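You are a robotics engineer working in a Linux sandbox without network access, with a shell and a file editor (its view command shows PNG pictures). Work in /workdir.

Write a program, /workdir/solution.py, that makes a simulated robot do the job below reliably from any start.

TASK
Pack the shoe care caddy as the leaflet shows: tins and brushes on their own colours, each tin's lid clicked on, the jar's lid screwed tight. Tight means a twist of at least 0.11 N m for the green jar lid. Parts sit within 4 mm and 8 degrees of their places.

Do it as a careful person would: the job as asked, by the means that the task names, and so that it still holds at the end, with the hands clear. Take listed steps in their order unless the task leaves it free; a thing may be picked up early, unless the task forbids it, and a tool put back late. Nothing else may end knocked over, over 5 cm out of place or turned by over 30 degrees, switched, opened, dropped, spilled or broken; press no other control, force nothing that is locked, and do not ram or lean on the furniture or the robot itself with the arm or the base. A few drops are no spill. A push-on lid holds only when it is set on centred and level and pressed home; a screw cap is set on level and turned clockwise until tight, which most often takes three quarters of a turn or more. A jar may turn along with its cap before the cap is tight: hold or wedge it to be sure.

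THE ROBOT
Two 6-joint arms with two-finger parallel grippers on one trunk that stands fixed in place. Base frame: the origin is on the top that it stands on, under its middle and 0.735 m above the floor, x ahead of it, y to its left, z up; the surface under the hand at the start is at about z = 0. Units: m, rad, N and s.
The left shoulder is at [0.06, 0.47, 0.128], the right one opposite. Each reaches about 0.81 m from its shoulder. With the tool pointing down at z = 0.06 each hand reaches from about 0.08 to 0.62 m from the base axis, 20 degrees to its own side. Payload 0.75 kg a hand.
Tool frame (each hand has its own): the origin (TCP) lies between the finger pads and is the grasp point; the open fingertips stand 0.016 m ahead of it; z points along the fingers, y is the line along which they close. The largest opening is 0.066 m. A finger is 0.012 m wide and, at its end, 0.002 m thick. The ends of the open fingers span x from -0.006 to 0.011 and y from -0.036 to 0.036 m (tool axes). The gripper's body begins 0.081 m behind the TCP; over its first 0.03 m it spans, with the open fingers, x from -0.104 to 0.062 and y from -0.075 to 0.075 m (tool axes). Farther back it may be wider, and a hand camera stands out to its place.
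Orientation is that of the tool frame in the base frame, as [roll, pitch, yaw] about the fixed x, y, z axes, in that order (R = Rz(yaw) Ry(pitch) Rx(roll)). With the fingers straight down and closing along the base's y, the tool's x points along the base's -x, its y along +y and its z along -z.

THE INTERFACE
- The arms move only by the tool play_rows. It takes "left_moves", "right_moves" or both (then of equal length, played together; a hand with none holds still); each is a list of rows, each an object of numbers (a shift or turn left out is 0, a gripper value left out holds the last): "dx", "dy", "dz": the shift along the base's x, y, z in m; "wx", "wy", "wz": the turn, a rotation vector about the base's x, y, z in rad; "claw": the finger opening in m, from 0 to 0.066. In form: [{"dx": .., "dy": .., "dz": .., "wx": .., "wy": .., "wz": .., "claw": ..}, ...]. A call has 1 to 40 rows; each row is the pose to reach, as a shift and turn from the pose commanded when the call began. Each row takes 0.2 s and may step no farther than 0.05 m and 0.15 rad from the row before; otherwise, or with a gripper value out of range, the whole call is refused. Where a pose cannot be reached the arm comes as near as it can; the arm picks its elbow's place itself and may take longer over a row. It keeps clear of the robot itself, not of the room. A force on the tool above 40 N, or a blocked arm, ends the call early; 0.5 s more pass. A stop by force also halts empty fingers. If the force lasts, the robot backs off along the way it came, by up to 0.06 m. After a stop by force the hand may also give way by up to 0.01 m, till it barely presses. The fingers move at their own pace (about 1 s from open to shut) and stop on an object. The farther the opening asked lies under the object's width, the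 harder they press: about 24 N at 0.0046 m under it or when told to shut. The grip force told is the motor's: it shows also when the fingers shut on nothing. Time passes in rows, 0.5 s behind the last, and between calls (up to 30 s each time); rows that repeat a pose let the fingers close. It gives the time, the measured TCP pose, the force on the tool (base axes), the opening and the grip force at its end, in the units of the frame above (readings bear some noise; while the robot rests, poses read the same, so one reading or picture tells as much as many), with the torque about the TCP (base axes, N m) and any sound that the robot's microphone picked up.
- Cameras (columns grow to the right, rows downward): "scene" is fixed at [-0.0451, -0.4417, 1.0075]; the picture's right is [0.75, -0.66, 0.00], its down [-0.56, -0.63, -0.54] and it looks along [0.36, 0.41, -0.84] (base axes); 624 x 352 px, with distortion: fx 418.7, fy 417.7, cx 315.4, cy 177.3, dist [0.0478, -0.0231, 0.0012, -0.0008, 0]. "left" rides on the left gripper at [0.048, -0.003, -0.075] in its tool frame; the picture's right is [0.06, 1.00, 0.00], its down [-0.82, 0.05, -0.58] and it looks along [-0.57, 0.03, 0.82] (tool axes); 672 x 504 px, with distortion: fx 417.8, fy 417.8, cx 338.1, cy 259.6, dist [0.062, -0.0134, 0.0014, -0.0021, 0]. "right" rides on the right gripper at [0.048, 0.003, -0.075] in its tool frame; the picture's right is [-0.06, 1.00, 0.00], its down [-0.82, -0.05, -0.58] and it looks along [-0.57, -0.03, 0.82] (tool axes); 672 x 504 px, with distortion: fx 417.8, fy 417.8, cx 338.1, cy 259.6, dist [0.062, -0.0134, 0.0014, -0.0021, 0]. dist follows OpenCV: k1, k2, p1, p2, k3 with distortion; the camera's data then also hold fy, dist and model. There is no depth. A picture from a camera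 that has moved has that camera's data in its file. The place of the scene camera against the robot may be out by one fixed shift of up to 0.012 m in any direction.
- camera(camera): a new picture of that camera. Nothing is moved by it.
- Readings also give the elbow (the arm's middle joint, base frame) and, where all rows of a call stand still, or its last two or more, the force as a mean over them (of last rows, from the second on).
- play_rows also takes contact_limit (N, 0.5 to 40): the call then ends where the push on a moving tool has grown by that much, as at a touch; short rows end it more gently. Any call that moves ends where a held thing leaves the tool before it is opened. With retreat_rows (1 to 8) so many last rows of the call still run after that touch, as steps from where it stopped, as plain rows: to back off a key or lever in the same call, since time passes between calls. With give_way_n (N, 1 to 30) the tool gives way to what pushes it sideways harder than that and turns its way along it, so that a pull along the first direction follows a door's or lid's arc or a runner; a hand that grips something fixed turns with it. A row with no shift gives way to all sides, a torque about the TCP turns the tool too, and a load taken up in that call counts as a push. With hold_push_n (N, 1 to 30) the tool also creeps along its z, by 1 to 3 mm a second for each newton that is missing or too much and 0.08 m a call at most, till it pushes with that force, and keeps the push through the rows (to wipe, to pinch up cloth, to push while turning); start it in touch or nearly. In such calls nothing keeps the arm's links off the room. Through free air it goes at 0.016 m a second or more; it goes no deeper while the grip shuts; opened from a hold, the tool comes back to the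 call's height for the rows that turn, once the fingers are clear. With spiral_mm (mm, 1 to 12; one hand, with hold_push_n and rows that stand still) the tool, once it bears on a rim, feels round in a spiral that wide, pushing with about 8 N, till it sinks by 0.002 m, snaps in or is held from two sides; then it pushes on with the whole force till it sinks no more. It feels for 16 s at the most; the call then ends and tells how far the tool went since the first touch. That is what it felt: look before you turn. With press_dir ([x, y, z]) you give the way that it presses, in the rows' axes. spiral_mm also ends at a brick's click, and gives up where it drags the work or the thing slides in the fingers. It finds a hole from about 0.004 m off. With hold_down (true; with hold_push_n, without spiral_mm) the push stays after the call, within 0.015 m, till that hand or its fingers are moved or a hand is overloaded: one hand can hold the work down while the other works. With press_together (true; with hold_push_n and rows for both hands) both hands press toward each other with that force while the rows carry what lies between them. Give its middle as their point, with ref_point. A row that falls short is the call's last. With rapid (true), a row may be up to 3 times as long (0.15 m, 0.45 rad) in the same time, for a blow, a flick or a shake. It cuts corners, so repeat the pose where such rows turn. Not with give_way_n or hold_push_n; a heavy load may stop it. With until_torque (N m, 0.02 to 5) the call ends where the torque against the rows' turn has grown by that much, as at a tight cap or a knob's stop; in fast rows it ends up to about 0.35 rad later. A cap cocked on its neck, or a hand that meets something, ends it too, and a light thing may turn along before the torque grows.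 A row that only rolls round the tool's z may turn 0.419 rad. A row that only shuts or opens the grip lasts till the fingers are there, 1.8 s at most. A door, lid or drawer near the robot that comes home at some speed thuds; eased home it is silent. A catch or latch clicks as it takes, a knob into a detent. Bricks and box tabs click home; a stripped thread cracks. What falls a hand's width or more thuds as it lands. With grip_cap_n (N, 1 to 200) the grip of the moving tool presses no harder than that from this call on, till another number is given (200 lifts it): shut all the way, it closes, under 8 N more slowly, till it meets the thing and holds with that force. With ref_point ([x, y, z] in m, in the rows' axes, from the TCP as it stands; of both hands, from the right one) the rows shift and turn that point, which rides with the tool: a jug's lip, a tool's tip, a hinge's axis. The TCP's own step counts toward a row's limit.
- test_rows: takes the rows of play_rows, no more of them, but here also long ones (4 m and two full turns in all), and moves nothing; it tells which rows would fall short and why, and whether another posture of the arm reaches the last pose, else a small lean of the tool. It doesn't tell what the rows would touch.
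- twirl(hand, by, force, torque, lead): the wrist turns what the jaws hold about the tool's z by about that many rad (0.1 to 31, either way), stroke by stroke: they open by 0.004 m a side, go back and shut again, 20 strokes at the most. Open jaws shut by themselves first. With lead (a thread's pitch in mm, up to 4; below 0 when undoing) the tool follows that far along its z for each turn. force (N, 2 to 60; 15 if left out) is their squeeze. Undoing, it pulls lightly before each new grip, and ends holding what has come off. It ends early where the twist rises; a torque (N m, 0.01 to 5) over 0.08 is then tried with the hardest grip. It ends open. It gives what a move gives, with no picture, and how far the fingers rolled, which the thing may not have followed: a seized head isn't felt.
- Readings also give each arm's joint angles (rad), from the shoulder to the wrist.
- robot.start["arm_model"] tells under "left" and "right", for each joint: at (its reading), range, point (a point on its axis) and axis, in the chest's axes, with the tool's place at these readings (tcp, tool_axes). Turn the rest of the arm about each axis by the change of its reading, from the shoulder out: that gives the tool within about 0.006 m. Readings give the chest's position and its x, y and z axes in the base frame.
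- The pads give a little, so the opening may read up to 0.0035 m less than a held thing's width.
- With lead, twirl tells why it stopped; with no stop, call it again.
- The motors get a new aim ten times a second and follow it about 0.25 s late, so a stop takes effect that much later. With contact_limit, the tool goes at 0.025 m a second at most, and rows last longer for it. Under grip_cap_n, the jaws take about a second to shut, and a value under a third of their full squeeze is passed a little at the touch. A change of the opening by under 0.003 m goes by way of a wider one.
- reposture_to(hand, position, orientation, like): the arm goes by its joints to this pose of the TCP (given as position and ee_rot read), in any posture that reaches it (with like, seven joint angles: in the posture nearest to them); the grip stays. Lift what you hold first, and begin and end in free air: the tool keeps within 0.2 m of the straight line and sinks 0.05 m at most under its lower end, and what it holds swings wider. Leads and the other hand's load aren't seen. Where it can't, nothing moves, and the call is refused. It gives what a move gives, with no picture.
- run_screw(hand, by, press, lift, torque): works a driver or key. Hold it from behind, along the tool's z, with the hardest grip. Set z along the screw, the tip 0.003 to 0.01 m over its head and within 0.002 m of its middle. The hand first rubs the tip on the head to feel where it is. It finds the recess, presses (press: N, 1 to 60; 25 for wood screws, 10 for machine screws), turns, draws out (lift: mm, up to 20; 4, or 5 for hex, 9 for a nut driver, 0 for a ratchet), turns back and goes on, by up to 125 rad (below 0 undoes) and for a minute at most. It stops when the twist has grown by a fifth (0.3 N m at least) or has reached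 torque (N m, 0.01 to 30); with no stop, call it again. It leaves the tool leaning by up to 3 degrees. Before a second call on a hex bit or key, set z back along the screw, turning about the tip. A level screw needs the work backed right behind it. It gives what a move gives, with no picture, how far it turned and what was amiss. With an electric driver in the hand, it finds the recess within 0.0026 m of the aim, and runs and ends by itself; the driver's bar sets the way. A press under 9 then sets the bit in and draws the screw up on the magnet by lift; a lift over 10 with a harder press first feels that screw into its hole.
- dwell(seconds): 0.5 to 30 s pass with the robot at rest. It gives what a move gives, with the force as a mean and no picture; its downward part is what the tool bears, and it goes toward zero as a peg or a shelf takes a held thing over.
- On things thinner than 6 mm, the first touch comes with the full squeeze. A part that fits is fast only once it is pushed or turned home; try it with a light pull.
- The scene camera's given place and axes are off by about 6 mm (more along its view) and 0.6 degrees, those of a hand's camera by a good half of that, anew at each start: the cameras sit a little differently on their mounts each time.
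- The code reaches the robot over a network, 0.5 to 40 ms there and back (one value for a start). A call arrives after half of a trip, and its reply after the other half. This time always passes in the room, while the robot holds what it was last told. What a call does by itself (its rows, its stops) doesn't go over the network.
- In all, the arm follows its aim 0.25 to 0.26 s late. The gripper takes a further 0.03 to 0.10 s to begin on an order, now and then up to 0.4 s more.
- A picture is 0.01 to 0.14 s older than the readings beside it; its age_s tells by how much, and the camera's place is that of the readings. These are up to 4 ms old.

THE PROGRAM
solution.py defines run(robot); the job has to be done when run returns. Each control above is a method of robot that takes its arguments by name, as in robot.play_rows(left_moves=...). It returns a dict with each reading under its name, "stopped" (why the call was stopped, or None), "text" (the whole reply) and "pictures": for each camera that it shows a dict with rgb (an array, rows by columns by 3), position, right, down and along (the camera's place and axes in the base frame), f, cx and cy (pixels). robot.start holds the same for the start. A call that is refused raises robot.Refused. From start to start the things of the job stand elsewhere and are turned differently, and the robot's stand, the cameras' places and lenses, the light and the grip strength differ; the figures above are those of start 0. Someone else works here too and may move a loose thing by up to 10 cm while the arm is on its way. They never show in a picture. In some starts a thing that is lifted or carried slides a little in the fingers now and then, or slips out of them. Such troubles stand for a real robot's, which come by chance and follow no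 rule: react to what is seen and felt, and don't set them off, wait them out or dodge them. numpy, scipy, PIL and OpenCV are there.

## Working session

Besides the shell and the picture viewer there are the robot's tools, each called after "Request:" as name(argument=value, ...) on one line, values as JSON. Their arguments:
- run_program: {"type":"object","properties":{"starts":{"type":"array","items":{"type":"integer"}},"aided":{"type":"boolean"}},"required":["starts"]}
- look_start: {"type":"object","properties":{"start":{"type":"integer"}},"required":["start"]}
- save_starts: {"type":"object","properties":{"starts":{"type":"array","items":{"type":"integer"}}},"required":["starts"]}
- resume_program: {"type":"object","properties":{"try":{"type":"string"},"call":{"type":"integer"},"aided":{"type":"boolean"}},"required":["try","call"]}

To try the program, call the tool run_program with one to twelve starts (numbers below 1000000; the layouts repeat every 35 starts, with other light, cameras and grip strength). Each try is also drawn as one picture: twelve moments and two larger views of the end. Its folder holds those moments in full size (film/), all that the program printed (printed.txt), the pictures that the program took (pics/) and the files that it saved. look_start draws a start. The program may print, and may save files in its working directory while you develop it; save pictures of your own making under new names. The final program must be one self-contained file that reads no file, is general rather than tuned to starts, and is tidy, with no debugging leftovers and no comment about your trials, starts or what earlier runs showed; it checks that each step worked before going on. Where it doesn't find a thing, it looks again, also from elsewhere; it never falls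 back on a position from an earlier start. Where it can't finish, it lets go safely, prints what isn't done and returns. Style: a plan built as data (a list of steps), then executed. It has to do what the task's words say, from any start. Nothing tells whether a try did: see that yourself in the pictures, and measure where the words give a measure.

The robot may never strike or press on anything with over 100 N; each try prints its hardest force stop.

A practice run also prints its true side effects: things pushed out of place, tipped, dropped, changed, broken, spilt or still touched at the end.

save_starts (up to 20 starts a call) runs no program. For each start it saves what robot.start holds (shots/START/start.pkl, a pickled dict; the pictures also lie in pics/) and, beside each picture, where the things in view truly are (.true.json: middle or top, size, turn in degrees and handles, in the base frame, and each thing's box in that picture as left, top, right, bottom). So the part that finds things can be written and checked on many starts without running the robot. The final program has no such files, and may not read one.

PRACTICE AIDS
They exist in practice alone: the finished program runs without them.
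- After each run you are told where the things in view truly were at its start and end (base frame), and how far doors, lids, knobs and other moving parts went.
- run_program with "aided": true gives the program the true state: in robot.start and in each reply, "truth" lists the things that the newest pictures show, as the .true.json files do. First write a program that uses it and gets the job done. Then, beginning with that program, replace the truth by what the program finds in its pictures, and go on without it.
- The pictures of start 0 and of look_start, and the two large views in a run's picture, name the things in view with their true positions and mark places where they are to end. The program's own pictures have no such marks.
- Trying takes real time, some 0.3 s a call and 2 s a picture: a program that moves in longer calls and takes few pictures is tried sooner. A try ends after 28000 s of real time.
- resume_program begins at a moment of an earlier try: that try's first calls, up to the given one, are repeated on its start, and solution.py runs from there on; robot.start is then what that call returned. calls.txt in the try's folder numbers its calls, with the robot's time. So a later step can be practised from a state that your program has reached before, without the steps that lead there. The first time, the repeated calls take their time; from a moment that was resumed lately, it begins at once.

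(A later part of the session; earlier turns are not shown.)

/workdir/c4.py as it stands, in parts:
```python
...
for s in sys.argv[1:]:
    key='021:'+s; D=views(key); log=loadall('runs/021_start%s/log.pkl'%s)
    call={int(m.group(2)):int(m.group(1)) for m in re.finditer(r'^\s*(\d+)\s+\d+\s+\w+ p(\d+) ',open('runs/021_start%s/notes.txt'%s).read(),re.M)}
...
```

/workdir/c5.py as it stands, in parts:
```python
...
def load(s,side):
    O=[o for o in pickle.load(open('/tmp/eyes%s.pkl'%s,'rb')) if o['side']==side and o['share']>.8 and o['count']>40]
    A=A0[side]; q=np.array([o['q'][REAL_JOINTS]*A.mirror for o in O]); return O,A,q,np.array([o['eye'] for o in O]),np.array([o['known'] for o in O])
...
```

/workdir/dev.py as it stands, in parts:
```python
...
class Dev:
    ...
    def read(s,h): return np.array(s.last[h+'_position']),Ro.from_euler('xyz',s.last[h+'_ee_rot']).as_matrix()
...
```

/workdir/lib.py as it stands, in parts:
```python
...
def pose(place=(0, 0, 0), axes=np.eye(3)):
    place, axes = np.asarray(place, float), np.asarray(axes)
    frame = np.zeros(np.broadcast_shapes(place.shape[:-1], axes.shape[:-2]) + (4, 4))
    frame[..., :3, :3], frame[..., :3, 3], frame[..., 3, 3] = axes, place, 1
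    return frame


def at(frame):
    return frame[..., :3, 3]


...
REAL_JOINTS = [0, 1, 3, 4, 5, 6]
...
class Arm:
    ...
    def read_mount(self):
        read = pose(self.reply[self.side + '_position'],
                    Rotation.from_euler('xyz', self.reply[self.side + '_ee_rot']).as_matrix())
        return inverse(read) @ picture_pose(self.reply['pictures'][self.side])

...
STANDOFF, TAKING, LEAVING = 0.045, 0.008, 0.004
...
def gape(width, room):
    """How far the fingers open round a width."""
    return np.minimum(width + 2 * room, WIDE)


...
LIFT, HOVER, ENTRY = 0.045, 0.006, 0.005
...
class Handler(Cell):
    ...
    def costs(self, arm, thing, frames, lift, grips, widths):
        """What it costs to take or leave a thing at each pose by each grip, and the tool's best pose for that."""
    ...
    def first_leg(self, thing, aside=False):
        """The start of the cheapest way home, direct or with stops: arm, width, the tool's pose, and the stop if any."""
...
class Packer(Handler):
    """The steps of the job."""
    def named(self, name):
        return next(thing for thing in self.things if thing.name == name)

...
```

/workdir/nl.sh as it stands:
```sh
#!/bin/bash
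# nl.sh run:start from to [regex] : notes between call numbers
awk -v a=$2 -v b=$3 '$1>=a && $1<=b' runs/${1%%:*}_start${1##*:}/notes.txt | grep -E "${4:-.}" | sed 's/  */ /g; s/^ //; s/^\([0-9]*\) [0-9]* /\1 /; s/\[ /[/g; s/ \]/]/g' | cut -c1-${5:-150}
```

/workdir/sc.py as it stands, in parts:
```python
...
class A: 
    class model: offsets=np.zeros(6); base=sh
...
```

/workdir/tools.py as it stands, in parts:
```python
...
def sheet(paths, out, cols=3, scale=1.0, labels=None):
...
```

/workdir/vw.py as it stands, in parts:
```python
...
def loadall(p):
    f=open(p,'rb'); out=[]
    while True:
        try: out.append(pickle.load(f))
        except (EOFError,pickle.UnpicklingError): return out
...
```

```bash
cd /workdir; cat > sm.sh <<'EOF'
#!/bin/bash
# sm.sh run starts : legs and troubles, compact
r=$1; shift
for s in "$@"; do echo "== $s"; awk '
/ LEG /{sub(/^ *[0-9]+ +[0-9]+ +LEG /,"",$0); gsub(/\.[0-9]*/,""); gsub(/ +/," "); gsub(/\[ /,"["); sub(/ z \[[^]]*\]/,""); sub(/ from/,""); sub(/ to home/,""); sub(/ (left|right) /," &"); sub(/ left /,"L"); sub(/ right /,"R"); leg=$0; if(show){printf "%s; ",leg; leg=""}; next}
/INJECT|TROUBLE|FAILED/{ if(/injected/) next; n=$1; $1=$2=""; sub(/TROUBLE/,""); sub(/stopped in row [0-9]+ \([a-z]+ hand\): /,""); sub(/; the commanded.*| \(the readings.*/,""); gsub(/\.[0-9]*/,""); gsub(/ +/," "); if($0==last){printf "+"; next}; last=$0; if(leg!="")printf "\n%s; ",leg; leg=""; printf "%s%s; ",n,$0; show=1; next}
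/ STEP /{ t=$4 $5 $6; if(t!=step) show=0; step=t}
END{print ""}' runs/${r}_start$s/notes.txt; done
EOF
chmod +x sm.sh; ./sm.sh 028 38 39 71 45 48 53
```

```text
== 38

second dauber L0 [-133 -19 7]; 123 INJECT second dauber [-17 11 169]; second dauber L0 [-27 20 30]; 
horn R1 [94 -340 12]; 165 INJECT horn [ 104 -328 121]; horn R15 [105 -322 56 ] to [-276 -90 0]; 177 horn is not in the fingers; horn R16 [105 -325 56] to [-218 30 0]; +horn R17 [105 -325 57 ] to [-321 90 0]; +horn R17 [105 -325 57] to [-276 -90 0]; +
eraser R0 [-137 -154 8 ]; 220 INJECT eraser [ -6 -75 188]; 231 eraser is out of reach; +++
stick R0 [-133 -330 8 ]; 252 INJECT stick [-103 -300 168]; stick R0 [-103 -300 8 ]; 
beige brush R0 [125 -419 8]; 306 the held thing left the tool; beige brush R0 [-12 -278 8]; 321 out of reach; beige brush R2 [-225 -289 -0 ]; +beige brush L1 [-223 -139 -0 ]; 385 beige brush does not go in; 388 INJECT beige brush [ 15 -85 106]; beige brush R2 [-20 -168 28]; beige brush L1 [10 -69 40]; 463 the force on the tool passed its limit at 49 N; 
red tin L0 [-59 455 4]; 483 red tin is not where it was; red tin L0 [-97 495 -0 ]; 
yellow tin L0 [109 451 4]; 536 INJECT yellow tin [ 96 173 150]; yellow tin L0 [88 273 8 ]; 
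jar lid L0 [-38 321 7]; 660 INJECT jar lid [-40 320 68]; jar lid L0 [-41 319 8]; 694 the force on the tool passed its limit at 40 N; 
== 39

eraser R2 [63 -426 8 ]; 178 INJECT eraser [ 103 -336 125]; eraser R4 [267 -329 10]; 
stick R0 [-14 -349 8]; 214 INJECT stick [ 31 -275 96]; stick R1 [-26 -294 21]; 
black brush L0 [-252 19 -0 ]; 263 INJECT black brush [-183 18 77]; black brush L2 [-254 27 0]; 
red tin L0 [242 320 0]; 341 INJECT red tin [ 17 133 163]; red tin L0 [20 170 23]; 
blue tin L0 [-145 2 8]; 368 blue tin is not where it was; blue tin R0 [-152 1 8]; 
yellow tin L0 [17 395 8 ]; 400 INJECT yellow tin [ -1 30 150]; yellow tin L3 [11 4 77]; yellow tin L7 [-59 -34 43] to [-200 50 25 ]; yellow tin L2 [-198 48 24]; 
blue lid L0 [-93 504 -0 ]; 505 INJECT blue lid [ 17 353 117]; blue lid L0 [21 353 8 ]; 
jar L0 [150 418 8]; 569 INJECT jar [170 292 158 ]; 676 jar is not to be found; +++
== 71

second dauber R1 [-299 127 6]; 126 INJECT second dauber [-237 130 154]; second dauber L1 [-210 206 6]; 170 second dauber does not go in; second dauber L1 [-299 128 6]; 
eraser L4 [-264 55 9]; 276 INJECT eraser [-167 -19 163]; 284 eraser is out of reach; +++
black brush R2 [-66 -259 8 ] to [-225 0 0]; 325 INJECT black brush [ -69 -259 77]; black brush R2 [-68 -260 7] to [-240 0 0]; black brush L0 [-238 -0 -3]; 
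blue tin L0 [85 376 8 ]; 426 INJECT blue tin [ 26 126 144]; blue tin L0 [4 176 25]; 
== 45

first dauber R1 [-77 -220 8 ]; 63 INJECT first dauber [ -57 -201 87]; first dauber R2 [-64 -207 14]; 
stick R0 [127 -77 8]; 218 INJECT stick [131 -73 101]; stick R3 [107 -130 21] to [-303 -199 13 ]; stick R1 [-303 -194 14 ]; 
beige brush R0 [-39 -311 8 ]; 309 beige brush does not go in; 312 INJECT beige brush [ 13 -81 79]; beige brush R0 [18 -78 31]; 
red lid L1 [-164 287 5 ]; 404 INJECT red lid [-155 279 60]; red lid L1 [-162 279 6]; 
jar L0 [124 402 7]; 494 INJECT jar [104 35 171 ]; 506 jar is out of reach; +++
== 48

first dauber R2 [208 -240 0] to [-225 120 0]; 167 INJECT first dauber [ 159 -127 159]; first dauber L1 [-178 -118 0]; 
second dauber R1 [21 -475 0 ] to [-180 0 0]; 216 INJECT second dauber [ 34 -366 195]; second dauber R3 [23 -370 16] to [-254 25 6]; second dauber L1 [-253 26 6]; 
horn R1 [95 -340 12]; 279 INJECT horn [ 107 -306 122]; horn R9 [84 -300 40]; 
eraser R2 [-125 -395 9]; 424 eraser does not go in; eraser R2 [-179 -125 0 ]; 
stick R0 [-79 -438 8]; 470 INJECT stick [ 74 -222 105]; stick R0 [74 -221 38 ]; 
black brush L0 [-224 -20 -0 ]; 521 INJECT black brush [-165 -7 76]; black brush L0 [-192 -19 4]; 
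blue tin L0 [26 320 7]; 620 INJECT blue tin [-17 89 129]; blue tin L0 [-52 18 31]; 
yellow tin L0 [-166 272 5]; 656 INJECT yellow tin [-151 250 87]; yellow tin L6 [-220 248 22] to [-189 65 25 ]; yellow tin L2 [-189 63 22]; 
yellow lid L0 [-102 393 8]; 908 jar is not to be found; jar L0 [257 289 -0 ]; 966 INJECT jar [272 193 287]; jar L2 [-11 222 30] to [-195 104 22 ]; jar L1 [-195 105 21]; 
jar lid L0 [-39 194 7]; 1087 the force on the tool passed its limit at 40 N; +
== 53

first dauber R1 [188 -262 -0 ] to [-210 80 0]; 65 INJECT first dauber [ 112 -329 170]; 189 first dauber is not to be found; +362 first dauber is out of reach; first dauber L1 [91 -35 50]; 369 first dauber is not where it was; 
eraser R2 [-131 -373 8]; 449 INJECT eraser [-131 -372 89 ]; eraser R3 [-132 -372 8 ]; 
stick R0 [-74 -317 8 ]; 501 INJECT stick [ -52 -293 160]; stick R2 [48 -409 21]; 
black brush R1 [-121 -266 7]; 536 INJECT black brush [ -26 -118 171]; black brush R1 [-23 -114 31]; 
beige brush R0 [9 -468 0]; 567 INJECT beige brush [ 59 -169 147]; 690 beige brush is out of reach; +++
yellow lid L0 [-147 3 8 ]; 826 INJECT yellow lid [-148 2 128]; yellow lid L0 [-151 6 8]; 
jar L0 [33 399 8]; 873 INJECT jar [ 33 398 62]; jar L0 [32 399 8 ]; 
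```

```bash
cd /workdir && cat > stt.py <<'EOF'
from vw import *
import lib,re,time
lib.note=lambda *a:None
S0=pickle.load(open('/workdir/shots/35/start.pkl','rb'))
def setq(A,q):
    z=np.zeros(7); z[REAL_JOINTS]=q*A.mirror; A.reply=dict(A.reply,**{A.side+'_joint angles':z})
def state(key,n):
    class R: start=S0
    d='/workdir/runs/%s_start%s/'%tuple(key.split(':')); ns=sorted(int(re.findall(r'state(\d+)',f)[0]) for f in glob.glob(d+'state*.pkl')); n=max(k for k in ns if k<=n)
    C=Packer(R()); S=pickle.load(open(d+'state%d.pkl'%n,'rb')); C.n=n
    for t,v in zip(C.things,S['things']): t.frame,t.last_seen,t.packed,t.fast=v
    for a,v in zip(C.arms,S['arms']): a.model.__dict__.update(v.pop('model')); a.__dict__.update(v); a.drift=np.eye(4); setq(a,a.rest)
    return C
def truth_frame(C,th,centre,axes,off):
    return pose(np.array(centre)-off-axes@th.shape.middle,axes)
def explain(C,th):
    k=th.kind; print(th.name,at(th.frame)*1e3,'x',th.frame[:3,0]*100,'z',th.frame[:3,2]*100)
    def takes(): return [C.costs(A,th,th.frame[None],LIFT,k.grips,gape(k.widths,TAKING))[0][0] for A in C.arms]
    t=takes(); print('  takes',[(np.isfinite(c).sum(),round(c.min(),1)) for c in t]); p=C.first_leg(th); print('  leg',p and (p[0].side,p[1],p[3] is None,round(p[4],1)))
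    fr=[(o,o.frame) for o in C.things if o is not th]
    for o,f in fr: o.frame=None
    t=takes(); p=C.first_leg(th); print('  alone',[(np.isfinite(c).sum(),round(c.min(),1)) for c in t],p and (p[0].side,p[1],p[3] is None,round(p[4],1)))
    for o,f in fr: o.frame=f
EOF
cat > q1.py <<'EOF'
from stt import *
for key,n,name in (('028:38',235,'eraser'),('028:71',290,'eraser'),('028:45',510,'jar'),('028:53',700,'beige brush')):
    C=state(key,n); th=C.named(name); print(key,C.n)
    if th.frame is None: th.frame=th.last_seen
    explain(C,th)
EOF
OMP_NUM_THREADS=1 python3 q1.py | sed 's/np.float64//g;s/np.int64//g;s/  */ /g'; python3 - <<'EOF'
import cv2,glob,numpy as np
from tools import sheet
ims=[]
for s in (38,39,53,45):
    f=sorted(glob.glob('runs/028_start%d/film/*'%s)); print(f[-3:])
EOF
```

```text
028:38 231
eraser [ 55.5 -34.9 60.2] x [-19.7 73.2 -65.2] z [-85.4 -45.5 -25.2]
 takes [((0), (inf)), ((0), (inf))]
 leg None
 alone [((0), (inf)), ((0), (inf))] None
028:71 289
eraser [-204.6 -76.3 8.5] x [-81.9 -57.3 1.2] z [ 57.3 -81.9 1. ]
 takes [((0), (inf)), ((0), (inf))]
 leg None
 alone [((0), (inf)), ((0), (inf))] None
028:45 510
jar [158.3 39.1 56.8] x [-83.9 54.3 -0.1] z [ 0. -0.1 -100. ]
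 takes [((0), (inf)), ((0), (inf))]
 leg None
 alone [((5), (0.3)), ((3), (0.4))] ('right', (0.044), False, (7.4))
028:53 698
beige brush [ -19.2 -202.6 42.7] x [ 92.2 -38.7 -0.4] z [ -0.7 -0.6 -100. ]
 takes [((0), (inf)), ((7), (0.0))]
 leg None
 alone [((0), (inf)), ((8), (0.0))] None
['runs/028_start38/film/09_1357s.png', 'runs/028_start38/film/10_1671s.png', 'runs/028_start38/film/11_1916s.png']
['runs/028_start39/film/09_1794s.png', 'runs/028_start39/film/10_2212s.png', 'runs/028_start39/film/11_2701s.png']
['runs/028_start53/film/09_1843s.png', 'runs/028_start53/film/10_2288s.png', 'runs/028_start53/film/11_2755s.png']
['runs/028_start45/film/09_1040s.png', 'runs/028_start45/film/10_1218s.png', 'runs/028_start45/film/11_1376s.png']
```

```bash
cd /workdir && python3 - <<'EOF'
import cv2,glob,numpy as np
from tools import sheet
ims=[cv2.imread(sorted(glob.glob('runs/028_start%d/film/*'%s))[-1]) for s in (38,39,53,45)]
print(ims[0].shape)
sheet(ims,'v/a.png',2,labels=[38,39,53,45])
EOF
```

```text
(400, 640, 3)
```

View /workdir/v/a.png

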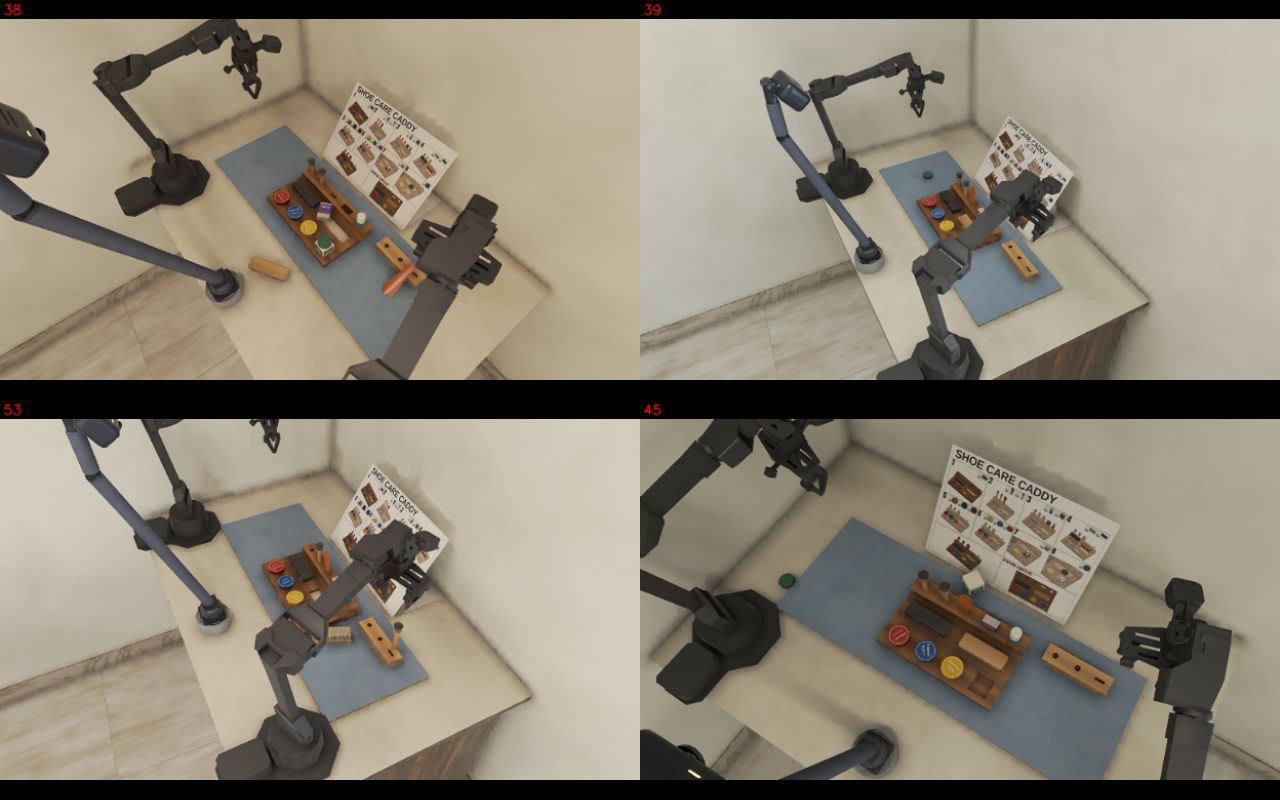

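```bash
cd /workdir && cat > s2.py <<'EOF'
from vw import *
import re
for d in sorted(glob.glob('runs/0[12][0-9]_start*')):
    try: lines=open(d+'/notes.txt').read().split('\n'); log=None
    except: continue
    if d[5:8]<'017' or d[5:8] in('024','025','026','027'): continue
    for l in lines:
        if ' LEG ' in l: leg=l; side='left' if ' left ' in l else 'right'
        if ' closed ' in l: n0=int(l.split()[0]); w=l.split()[3:5]
        if 'TROUBLE' in l and ('left the tool' in l or 'not in the fingers' in l) and 'inject' not in l:
            log=log or loadall(d+'/log.pkl'); n=int(l.split()[0])
            if n==n0: continue
            try: a,b=log[n0-1][2],[x[2] for x in log[:n] if x[0]!='camera'][-1]
            except: continue
            print(d[5:].replace('_start',':'),re.sub(r'.*LEG (.*?) (left|right).*',r'\1',leg),'calls',n-n0,'dt %.1f'%(b['t']-a['t']),(np.array(b[side+'_position'])-a[side+'_position'])*1e3,w)
EOF
python3 s2.py | sed 's/  */ /g'; for s in 38 48; do ./nl.sh 028:$s 0 2000 'twisted|creep|STOPPED|screw' 130 | tail -12; done;  ./nl.sh 023:41 470 2000 'twisted|creep|STOPPED|screw|jar lid' 150
```

```text
019:59 black brush calls 2 dt 5.8 [ -0.8 5.7 102.5] ['39.10', '40.00']
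021:47 second dauber calls 2 dt 6.0 [ 3. -0.2 186.2] ['24.10', '25.00']
021:56 yellow lid calls 1 dt 1.2 [ 0.2 -1.1 10.4] ['52.80', '53.60']
021:61 eraser calls 2 dt 4.0 [-1.8 0. 45.3] ['19.00', '20.00']
021:61 stick calls 1 dt 2.2 [ 1.7 3.4 39.1] ['24.20', '26.00']
021:64 horn calls 1 dt 1.2 [-0.1 -0.4 8.3] ['36.50', '38.00']
021:64 horn calls 3 dt 15.7 [ -51. -152.2 30.4] ['36.50', '38.00']
023:38 horn calls 8 dt 21.6 [-15.5 344.8 47.4] ['36.50', '38.00']
023:39 horn calls 2 dt 5.5 [ -8.4 10.1 109.6] ['36.40', '38.00']
023:39 jar calls 2 dt 5.6 [ 17.5 -48.4 143. ] ['43.20', '44.00']
023:39 jar calls 2 dt 6.1 [119.2 63.9 119.6] ['43.20', '44.00']
023:44 eraser calls 1 dt 3.1 [ 0.7 0.6 46.5] ['38.80', '40.00']
023:52 jar calls 2 dt 5.6 [ 37.8 -45. 109.7] ['43.20', '44.00']
023:71 horn calls 2 dt 5.3 [ 11.9 27.8 103.6] ['36.50', '38.00']
023:71 eraser calls 1 dt 2.8 [-1.2 2.5 44.6] ['39.00', '40.00']
023:99 black brush calls 1 dt 3.0 [-1.4 -0.3 43.4] ['39.10', '40.00']
028:38 beige brush calls 2 dt 7.9 [-70.3 280.5 145.4] ['39.00', '40.00']
306 STOPPED stopped in row 20 (right hand): the held thing left the tool; the commanded pose is now the measured one
463 STOPPED stopped in row 9 (left hand): the force on the tool passed its limit at 49 N (the readings are from after the 
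684 STEP screw jar lid
694 STOPPED stopped in row 13 (right hand): the force on the tool passed its limit at 40 N (the readings are from after th
695 STEP screw jar lid
705 twisted None 2.51 0.000 39.30 [-58.6 -113.5 77.4]
717 STOPPED stopped in row 12 (right hand): the torque grew by the amount asked; the commanded pose is now the measured on
718 creep 1265.00 1285.00 0.014
719 creep 1286.00 1310.00 0.058
720 creep 1309.00 1335.00 0.164
721 creep 1333.00 1360.00 0.224
721 twisted None 1.33 0.224 39.30 [-58.7 -114.9 77.7]
1077 STEP screw jar lid
1087 STOPPED stopped in row 10 (right hand): the force on the tool passed its limit at 40 N (the readings are from after th
1088 STEP screw jar lid
1097 twisted None 2.54 0.000 39.00 [-58.8 -116.8 77.5]
1107 STOPPED stopped in row 11 (right hand): the force on the tool passed its limit at 40 N (the readings are from after th
1108 STEP screw jar lid
1115 STOPPED stopped in row 14 (right hand): the torque grew by the amount asked; the commanded pose is now the measured on
1116 creep 1438.00 1451.00 -0.003
1117 creep 1459.00 1476.00 0.088
1118 creep 1475.00 1501.00 0.269
1118 twisted None 1.48 0.269 39.00 [-58.2 -115.1 77.]
475 STOPPED stopped in row 23 (right hand): the torque grew by the amount asked; the commanded pose is now the measured on
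476 creep 2372.00 2395.00 0.089
477 creep 2393.00 2420.00 0.119
478 creep 2416.00 2445.00 0.161
479 creep 2438.00 2470.00 0.139
480 creep 2468.00 2495.00 0.109
481 creep 2489.00 2520.00 0.182
482 creep 2513.00 2545.00 0.198
483 creep 2539.00 2570.00 0.219
483 twisted None 2.54 0.219 39.10 [-58.4 -115. 77.3]
486 refit p138 jar lid cad 0.96 sh 0.82 od 2.59 move [1.8 -0.5 0.6 -3.1 20.2 -0.5] err [0.3 0.8 -0.7] tilt 1/0
497 review p146 jar lid cad 0.85 sh 0.71 od -0.06 move [0.1 -0.2 0.7 -9.8 -31.4 -2.] err [0.2 0.7 0.] tilt 2/0
```

```bash
cd /workdir && python3 - <<'EOF'
from vw import *
for key,ns in (('028:38',(692,693,694,695,704,705,716,717)),('028:48',(1086,1087,1096,1097,1106,1107,1114,1115))):
    log=loadall('runs/%s_start%s/log.pkl'%tuple(key.split(':')))
    for n in ns:
        name,kw,r=log[n-1]
        if name!='play_rows': continue
        m=kw['right_moves']; print(key,n,len(m),{k:v for k,v in kw.items() if 'moves' not in k},np.array(r['right_position'])*1e3,r['right_ft_force'],r['right_moment'],r['right_opening'],r['right_grip_force'],np.round(r['right_joint angles'],2).tolist())
r=log[1086][2]; print(r['text'][:900])
print([ (round(m['dx']*1e3,1),round(m['dy']*1e3,1),round(m['dz']*1e3,1)) for m in log[1086][1]['right_moves'][:14]])
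EOF
./nl.sh 028:48 1060 1125 'jar lid' 150
```

```text
028:38 692 15 {} [310.2 -75.7  92.3] [4.9, 1.6, 9.6] [0.63, 0.07, -0.04] 0.0484 0.2 [1.03, 0.42, 0.0, 1.45, -0.06, 1.26, -2.75]
028:38 693 15 {} [309.8 -73.8  92.2] [6.6, 2.7, 18.1] [0.78, 0.04, -0.12] 0.0484 0.0 [1.03, 0.42, 0.0, 1.44, -0.06, 1.25, -2.74]
028:38 694 15 {} [309.9 -73.7  92.4] [3.9, 4.2, 5.5] [0.01, 0.33, -0.02] 0.0485 0.0 [1.03, 0.42, 0.0, 1.44, -0.06, 1.26, -2.74]
028:38 695 10 {} [309.3 -75.8 119.8] [-1.5, -3.3, -2.1] [0.3, -0.16, 0.02] 0.0485 0.0 [1.03, 0.4, 0.0, 1.38, -0.06, 1.35, -2.75]
028:38 704 29 {'until_torque': 0.16800000000000004} [306.6 -77.8  80.8] [-2.8, -5.7, 6.8] [0.03, 0.12, 0.04] 0.0396 10.1 [1.03, 0.49, 0.0, 1.36, -0.05, 1.38, 0.14]
028:38 705 27 {'until_torque': 0.16800000000000004} [307.6 -75.3  75.1] [4.3, 6.7, -0.5] [0.34, -0.14, 0.16] 0.0393 9.9 [1.02, 0.48, 0.0, 1.4, -0.01, 1.32, 2.51]
028:38 716 29 {'until_torque': 0.16800000000000004} [306.8 -76.9  76. ] [0.3, -2.2, 4.0] [0.38, -0.24, 0.1] 0.0393 10.0 [1.04, 0.47, 0.0, 1.42, -0.07, 1.3, 0.15]
028:38 717 27 {'until_torque': 0.16800000000000004} [307.3 -77.8  74.7] [1.8, 3.4, 3.0] [-0.08, 0.24, -0.17] 0.0393 10.2 [1.03, 0.47, 0.0, 1.43, -0.04, 1.29, 1.26]
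028:48 1086 15 {} [306.5 -77.2  96.4] [5.5, 2.4, 21.8] [0.78, -0.1, -0.06] 0.0486 0.1 [1.0, 0.41, 0.0, 1.44, 0.03, 1.29, -2.74]
028:48 1087 15 {} [306.4 -78.6  96.7] [1.8, 3.4, 5.1] [0.17, 0.16, 0.04] 0.049 0.1 [1.0, 0.42, 0.0, 1.43, 0.03, 1.3, -2.75]
028:48 1096 29 {'until_torque': 0.16800000000000004} [301.9 -79.4  85.4] [-5.0, -7.7, 1.3] [0.36, -0.34, 0.05] 0.0394 10.4 [1.01, 0.47, 0.0, 1.39, 0.02, 1.37, 0.16]
028:48 1097 27 {'until_torque': 0.16800000000000004} [303.6 -81.1  79.5] [3.2, 3.1, -1.6] [0.03, -0.16, 0.03] 0.039 9.8 [0.99, 0.45, 0.0, 1.44, 0.06, 1.3, 2.54]
028:48 1106 15 {} [305.7 -79.6  93.7] [7.8, 7.4, 22.6] [0.12, 0.4, -0.04] 0.0486 0.1 [1.01, 0.4, 0.0, 1.47, 0.01, 1.26, -2.72]
028:48 1107 15 {} [305.7 -80.8  94.2] [4.0, 5.3, 5.7] [0.06, 0.21, 0.0] 0.049 0.0 [1.0, 0.4, 0.0, 1.47, 0.0, 1.26, -2.73]
028:48 1114 29 {'until_torque': 0.16800000000000004} [301.8 -79.6  84.3] [-3.3, -4.3, 3.0] [0.14, -0.12, 0.06] 0.0403 9.3 [1.01, 0.47, 0.0, 1.4, 0.02, 1.36, 0.16]
028:48 1115 27 {'until_torque': 0.16800000000000004} [303.9 -79.4  79.4] [-0.2, -0.5, 0.7] [0.07, 0.07, -0.08] 0.039 9.7 [0.99, 0.47, 0.0, 1.41, 0.06, 1.33, 1.43]
t: 2729.5
left_position: [0.3692, 0.3737, 0.325]
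left_ee_rot: [-3.135, 0.051, 2.84]
left_ft_force: [4.1, -0.4, 4.2]
left_moment: [0.11, 0.31, -0.01]
left_opening: 0.0493
left_grip_force: 0.1
left_joint angles: [0.297, -0.103, 0.0, 1.361, 0.009, 1.834, -0.003]
left_elbow: [0.0868, 0.4619, 0.4331]
right_position: [0.3064, -0.0786, 0.0967]
right_ee_rot: [-3.122, 0.019, 0.599]
right_ft_force: [1.8, 3.4, 5.1]
right_moment: [0.17, 0.16, 0.04]
right_opening: 0.049
right_grip_force: 0.1
right_joint angles: [0.998, 0.417, 0.0, 1.431, 0.026, 1.304, -2.751]
right_elbow: [0.1549, -0.322, 0.3781]
right joints allow a turn about the tool's z of: [5.76, -0.175]
chest position: [-0.0, 0.0001, 0.128]
chest axes: [[1.0, 0.0, 0.0001], [0.0, 1.0, 0.0], [-0.0001, 0.0, 1.0]]
stops so far: 1, the hardest at 40 N
stopped in row 10 (right hand): the force on the tool passed its limit at 40 N (the readings are fr
[(2.4, -2.6, 3.8), (2.4, -2.6, 3.8), (-0.7, -3.6, -2.6), (-1.6, -3.2, -5.8), (-2.2, -3.0, -7.7), (-2.7, -2.8, -9.3), (-3.1, -2.7, -10.5), (-3.5, -2.6, -11.8), (-3.8, -2.5, -12.9), (-4.1, -2.4, -13.7), (-4.3, -2.3, -14.5), (-4.6, -2.2, -15.3), (-4.6, -2.2, -15.3), (-4.6, -2.2, -15.3)]
1066 held p234 jar lid cad 0.91 sh 0.71 od 2.91 move [-0.4 1.5 -2.8 101.5 -13.7 73.4] err [-2.2 -1.6 -1.6] tilt 9/5
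1068 held p235 jar lid cad 0.96 sh 0.78 od 2.90 move [-0.3 -0.3 0.2 -16.7 14.3 3.] err [-2.4 -2.1 -1.3] tilt 1/7
1070 held p236 jar lid cad 0.99 sh 0.77 od 2.92 move [-0.1 -0.2 0.2 -19.5 6.7 -0.2] err [-1.7 -2.7 -1.2] tilt 2/6
1072 held p237 jar lid cad 0.97 sh 0.70 od 2.94 move [0. -0.2 0.1 -38.8 2.2 -1.1] err [-1.7 -2.7 -0.6] tilt 3/5
1074 held p238 jar lid cad 0.97 sh 0.74 od 2.96 move [0.1 0.3 0.6 10.2 8.4 -0.2] err [-1.5 -2.4 -0.2] tilt 3/1
1077 refit p239 jar lid cad 0.94 sh 0.95 od 2.87 move [-0.3 0.4 -0.4 41.5 -10.4 2.5] err [-1.8 -2.2 -0.6] tilt 0/0
1077 STEP screw jar lid
1082 refit p240 jar lid cad 0.94 sh 0.69 od 2.41 move [0.2 -0.7 -1.3 3.2 -17. 0.1] err [-1.7 -3. -1.9] tilt 1/0
1082 refit p241 jar lid cad 0.88 sh 0.69 od 2.41 move [0.2 -0.7 -1.3 3.2 -17. 0.1] err [-1.7 -3. -1.9] tilt 1/0
1088 STEP screw jar lid
1091 refit p242 jar lid cad 0.94 sh 0.70 od 2.40 move [-0. -0.2 -0.5 5.2 -20.9 1.1] err [-1.8 -3.2 -2.4] tilt 1/0
1100 refit p243 jar lid cad 0.93 sh 0.73 od 2.59 move [0.1 -0.4 0.9 2.7 29.8 1.1] err [-1.4 -2.6 -0.6] tilt 1/0
1103 refit p244 jar lid cad 0.93 sh 0.75 od 2.58 move [0.5 -0.3 -1. 9. -44.1 -7.1] err [-1.3 -3. -1.6] tilt 3/0
1108 STEP screw jar lid
1110 refit p245 jar lid cad 0.90 sh 0.77 od 2.25 move [-0.9 0.7 -0.3 6.9 -22. 0.6] err [-1. -3.3 -1.8] tilt 1/0
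1121 refit p246 jar lid cad 0.93 sh 0.81 od 2.57 move [0.9 0.4 0.6 -33.7 -4.7 -0.6] err [-1.2 -1.6 0.6] tilt 2/0
```

```bash
cd /workdir && ls && wc -l src/*.py dev0.py && cat dev.cfg && cat build.sh
```

```text
__pycache__
an1.py
b1.py
bak
build.sh
bundle.py
c1.py
c2.py
c3.py
c4.py
c5.py
c6.py
c7.py
c8.py
c9.py
cal1.txt
cal2.pkl
cal3.pkl
cam.py
camerr.py
crops.py
data.py
dev.cfg
dev.py
dev0.py
devlog.py
devx.py
dump.py
e1.py
ed.py
edges.py
errm.py
errm2.py
errm3.py
exp1.py
exp2.py
exp3.py
exp4.py
exp5.py
exp6.py
exp7.py
exp8.py
exp9.py
f1.py
f10.py
f11.py
f2.py
f3.py
f4.py
f5.py
f6.py
f7.py
f8.py
f9.py
fake.py
fitcal.py
fric.py
fric2.py
g1.py
g2.py
g3.py
g4.py
h1.py
h2.py
h3.py
j1.py
j2.py
j3.py
k1.py
kin.py
lay.py
lf.py
lib.py
ls_v.py
nl.sh
nt.sh
p1.py
p2.py
p3.py
p4.py
p5.py
p6.py
p7.py
p8.py
paintpix.pkl
paintpix2.pkl
par.sh
pics
pix.npy
poses.pkl
pv.py
q1.py
r1.py
r2.py
rp.py
rt.py
rt2.py
runs
s1.py
s2.py
sc.py
sc2.py
sh.py
shots
sm.sh
solution.py
src
st.sh
start0
stt.py
t1.py
t2.py
t3.py
t_brush.py
t_daub.py
t_horn.py
t_jar.py
tn.py
tools.py
truth_all.json
tune.py
v
views.pkl
vm.py
vw.py
    86 src/a_math.py
   256 src/b_arm.py
    31 src/c00_paints.py
   125 src/c0_shapes.py
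   103 src/c1_room.py
   174 src/d_models.py
   245 src/e_vision.py
   185 src/f_find.py
   265 src/g_cell.py
   325 src/h_pack.py
   228 src/i_job.py
    78 dev0.py
  2101 total
dict(drop=dict(any=.4))
#!/bin/bash
# usage: build.sh [extra files]  -> lib.py (sources only) and solution.py (sources + extras)
cd /workdir
: > lib.py
for f in src/*.py; do cat $f >> lib.py; printf '\n\n' >> lib.py; done
if [ $# -gt 0 ]; then cat lib.py "$@" > solution.py; fi
```

```bash
cd /workdir && cat src/i_job.py
```

```text
# ---------------------------------------------------------------- the job

POKE = pose(np.array([2.8, 0, 28.7]) * MM, tool_axes())
TIGHT = 0.11
WRIST_FRICTION = 0.05
ATTEMPTS = 5
REVIEW = [(0, -60, 0.27, 25, 30), (30, -60, 0.27, 80, 35)]


class Packer(Handler):
    """The steps of the job."""

    def named(self, name):
        return next(thing for thing in self.things if thing.name == name)

    def find(self, thing):
        self.locate([thing])
        if thing.frame is None:
            raise Trouble(thing.name + ' is not to be found')
        thing.frame = squared(thing.kind, thing.frame)
        if thing.kind is HORN and (thing.frame[:3, 1] @ (Z - X)) * (thing.place[:3, 1] @ X) > 0:
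            thing.place = thing.place @ HORN.flip  # its slot takes it either way; its upper side goes toward the robot

    def move(self, thing, leg):
        arm, width, tool, stop, cost = leg
        note('LEG', thing.name, arm.side, cost, 'from', at(thing.frame) * 1e3, 'z', tool[:3, 2] * 100, 'to', 'home' if stop is None else at(stop) * 1e3)
        self.take(arm, thing, width, tool)
        self.set_down(arm, thing.entry if stop is None else stop)
        self.let_go(arm)
        if stop is None:
            self.confirm(thing)

    def confirm(self, thing):
        """Whether a thing is at home; if one close look says no, it is looked at from other sides."""
        if thing.frame is None or not self.at_home(thing):
            thing.lose()
            self.find(thing)
        thing.packed = self.at_home(thing)
        return thing.packed

    def set_aside(self, thing):
        leg = self.first_leg(thing, aside=True)
        if leg is None:
            raise Trouble(thing.name + ' cannot be set aside')
        self.move(thing, leg)

    def make_room(self, thing):
        """Sets aside the nearest thing that bars the way to this one."""
        others = [other for other in self.things[1:] if other is not thing and other.frame is not None and not other.fast]
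        for other in sorted(others, key=lambda other: size(at(other.frame) - at(thing.frame)) + 0.1 * other.packed)[:5]:
            frame, other.frame = other.frame, None
            freed = self.first_leg(thing) is not None
            other.frame = frame
            if freed and self.first_leg(other, aside=True) is not None:
                return self.set_aside(other)
        thing.lose()
        raise Trouble(thing.name + ' is out of reach')

    def stranded(self, order):
        """The things that are best set aside now, as those before them will stand in the way."""
        def cost(thing, aside):
            leg = self.first_leg(thing, aside) if thing.frame is not None else None
            return np.inf if leg is None else leg[-1]

        frames, later = [thing.frame for thing in order], []
        for thing in order:
            later.append(cost(thing, False))
            thing.frame = thing.home
        for thing, frame in zip(order, frames):
            thing.frame = frame
        return [thing for thing, worst in zip(order, later) if worst > 3 and cost(thing, True) + 1 < worst]

    def place(self, thing):
        """Gets a thing to its place, by as many legs as it takes."""
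        for _ in range(5):
            self.find(thing)
            thing.packed = self.at_home(thing)
            if thing.packed:
                return
            leg = self.first_leg(thing)
            if leg is None:
                self.make_room(thing)
            else:
                self.move(thing, leg)
        raise Trouble(thing.name + ' does not stay in its place')

    def reach(self, lid, grip, opening, wound=False):
        """Brings the arm that suits it best to a pose at a lid, if asked with the wrist wound back."""
        options = [self.costs(arm, lid, lid.frame[None], 0.02, grip[None], np.array([opening])) for arm in self.arms]
        arm, (cost, tools) = min(zip(self.arms, options), key=lambda option: option[1][0].min())
        if not np.isfinite(cost).all():
            raise Trouble(lid.name + ' is out of reach')
        tool = tools[0, 0]
        if wound:
            tool = tool @ pose(axes=about(Z, arm.limits[5, 0] + 0.3 - arm.solve(tool)[5]))
        self.approach(arm, lid, tool, opening)
        return arm

    def click(self, lid):
        """Presses a lid home with the shut fingertips."""
        arm = self.reach(lid, POKE, 0.0)
        for force in (8, 14, 20):
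            if 'snap' not in arm.sounds:
                arm.press(force)
                note('press', force, arm.sounds)
        self.withdraw(arm, lid)
        if not lid.fast:
            lid.lose()
            lid.fast = self.confirm(lid) and lid.frame[2, 3] < lid.home[2, 3] + 0.5 * MM
        if not lid.fast:
            raise Trouble(lid.name + ' has not clicked on')

    def screw(self, lid):
        """Turns a lid clockwise, stroke by stroke, until it is down on the jar and takes the torque."""
        grip, opening = lid.kind.grips[lid.kind.grips[:, 2, 2].argmin()], gape(lid.kind.widths[0], LEAVING)
        for _ in range(5):
            lid.frame = pose(at(lid.frame))
            arm = self.reach(lid, grip, opening, wound=True)
            arm.claw(0, grip_cap_n=12)
            torque = arm.twist(0.6 * MM, TIGHT + 2 * WRIST_FRICTION)
            note('twisted', arm.reply['stopped'], arm.q[5], '%.3f' % torque, arm.opening * 1e3, at(arm.tool()) * 1e3)
            arm.claw(opening, grip_cap_n=200)
            lid.frame = shifted(lid.frame, -min(2 * MM, lid.frame[2, 3] - lid.home[2, 3] + THREAD) * Z)
            self.withdraw(arm, lid)
            if not self.confirm(lid):
                break
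            lid.fast = torque > TIGHT + WRIST_FRICTION and lid.home[2, 3] - lid.frame[2, 3] > THREAD - 2 * MM
            if lid.fast:
                return
        raise Trouble(lid.name + ' is not tight')

    def recover(self):
        """Frees the hands after a mishap: puts down what is held, else opens and backs off."""
        for arm in self.arms:
            thing = arm.held
            if thing is not None and arm.gripping:
                self.put_away(arm)
            elif thing is not None:
                arm.held, thing.last_seen = None, arm.tool() @ arm.grip
                arm.claw(gape(max(arm.width, arm.opening), LEAVING))
            if self.gaps(arm, arm.q, hand_balls(arm.opening)).min() < 0.012:
                self.glide(arm, arm.tool() @ pose(-0.03 * Z))

    def review(self):
        """Looks over the caddy; what is not seen in its place is no longer counted as packed."""
        views = self.tour(REVIEW)
        covered = [thing.under for thing in self.things if thing.packed]
        for thing in self.things:
            near = facing(views, thing.shape, thing.frame) if thing.packed and thing not in covered else []
            if near:
                seen = Sighting(near, thing.shape, thing.frame, spread(2 * MM, 0.04), self.screens(thing))
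                note('review', thing, seen, thing.frame)
                thing.frame = seen.frame
                if seen.share < 0.3 or not self.at_home(thing):
                    thing.lose()

    def done(self, action, name):
        thing = self.named(name)
        return thing.packed and (action == 'place' or thing.fast)

    def ready(self, action, name):
        thing = self.named(name)
        return thing.packed if action != 'place' else thing.under is None or thing.under.packed

    def attempt(self, action, *arguments):
        """Does something; if that goes wrong, frees the hands again. Returns whether it worked."""
        try:
            self.tried = []
            action(*arguments)
            return True
        except Trouble as trouble:
            note('TROUBLE', trouble)
        for _ in range(6):
            self.shunned, self.tried = self.shunned + self.tried, []
            try:
                self.recover()
                return False
            except Trouble as trouble:
                note('RECOVER FAILED', trouble)
        raise Trouble('a hand cannot be freed')

    def execute(self, plan):
        order = [self.named(name) for action, name in plan if action == 'place']
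        self.attempt(self.locate, self.things, self.survey())
        note('found')
        for thing in self.stranded(order):
            self.attempt(self.set_aside, thing)
        failures, reviewed = dict.fromkeys(plan, 0), False
        while True:
            steps = [step for step in plan if not self.done(*step) and self.ready(*step) and failures[step] < ATTEMPTS]
            if steps:
                action, name = steps[0]
                note('STEP', action, name)
                failures[action, name] += 0.5 if self.attempt(getattr(self, action), self.named(name)) else 1
                reviewed = False
            elif reviewed:
                break
            else:
                reviewed = True
                self.attempt(self.review)


# The leaflet's steps, in its order.
PLAN = [('place', 'first dauber'), ('place', 'second dauber'), ('place', 'horn'),
        ('place', 'eraser'), ('place', 'stick'),
        ('place', 'black brush'), ('place', 'beige brush'),
        ('place', 'red tin'), ('place', 'blue tin'), ('place', 'yellow tin'),
        ('place', 'red lid'), ('click', 'red lid'),
        ('place', 'blue lid'), ('click', 'blue lid'),
        ('place', 'yellow lid'), ('click', 'yellow lid'),
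        ('place', 'jar'), ('place', 'jar lid'), ('screw', 'jar lid')]


def run(robot):
    packer = Packer(robot)
    note('packer', packer)
    try:
        packer.execute(PLAN)
    except Trouble as trouble:
        print('Stopped:', trouble)
    for arm in packer.arms:
        try:
            packer.park(arm)
        except Trouble as trouble:
            print('The', arm.side, 'arm is not parked:', trouble)
    for step in PLAN:
        if not packer.done(*step):
            print('Not done:', *step)
```

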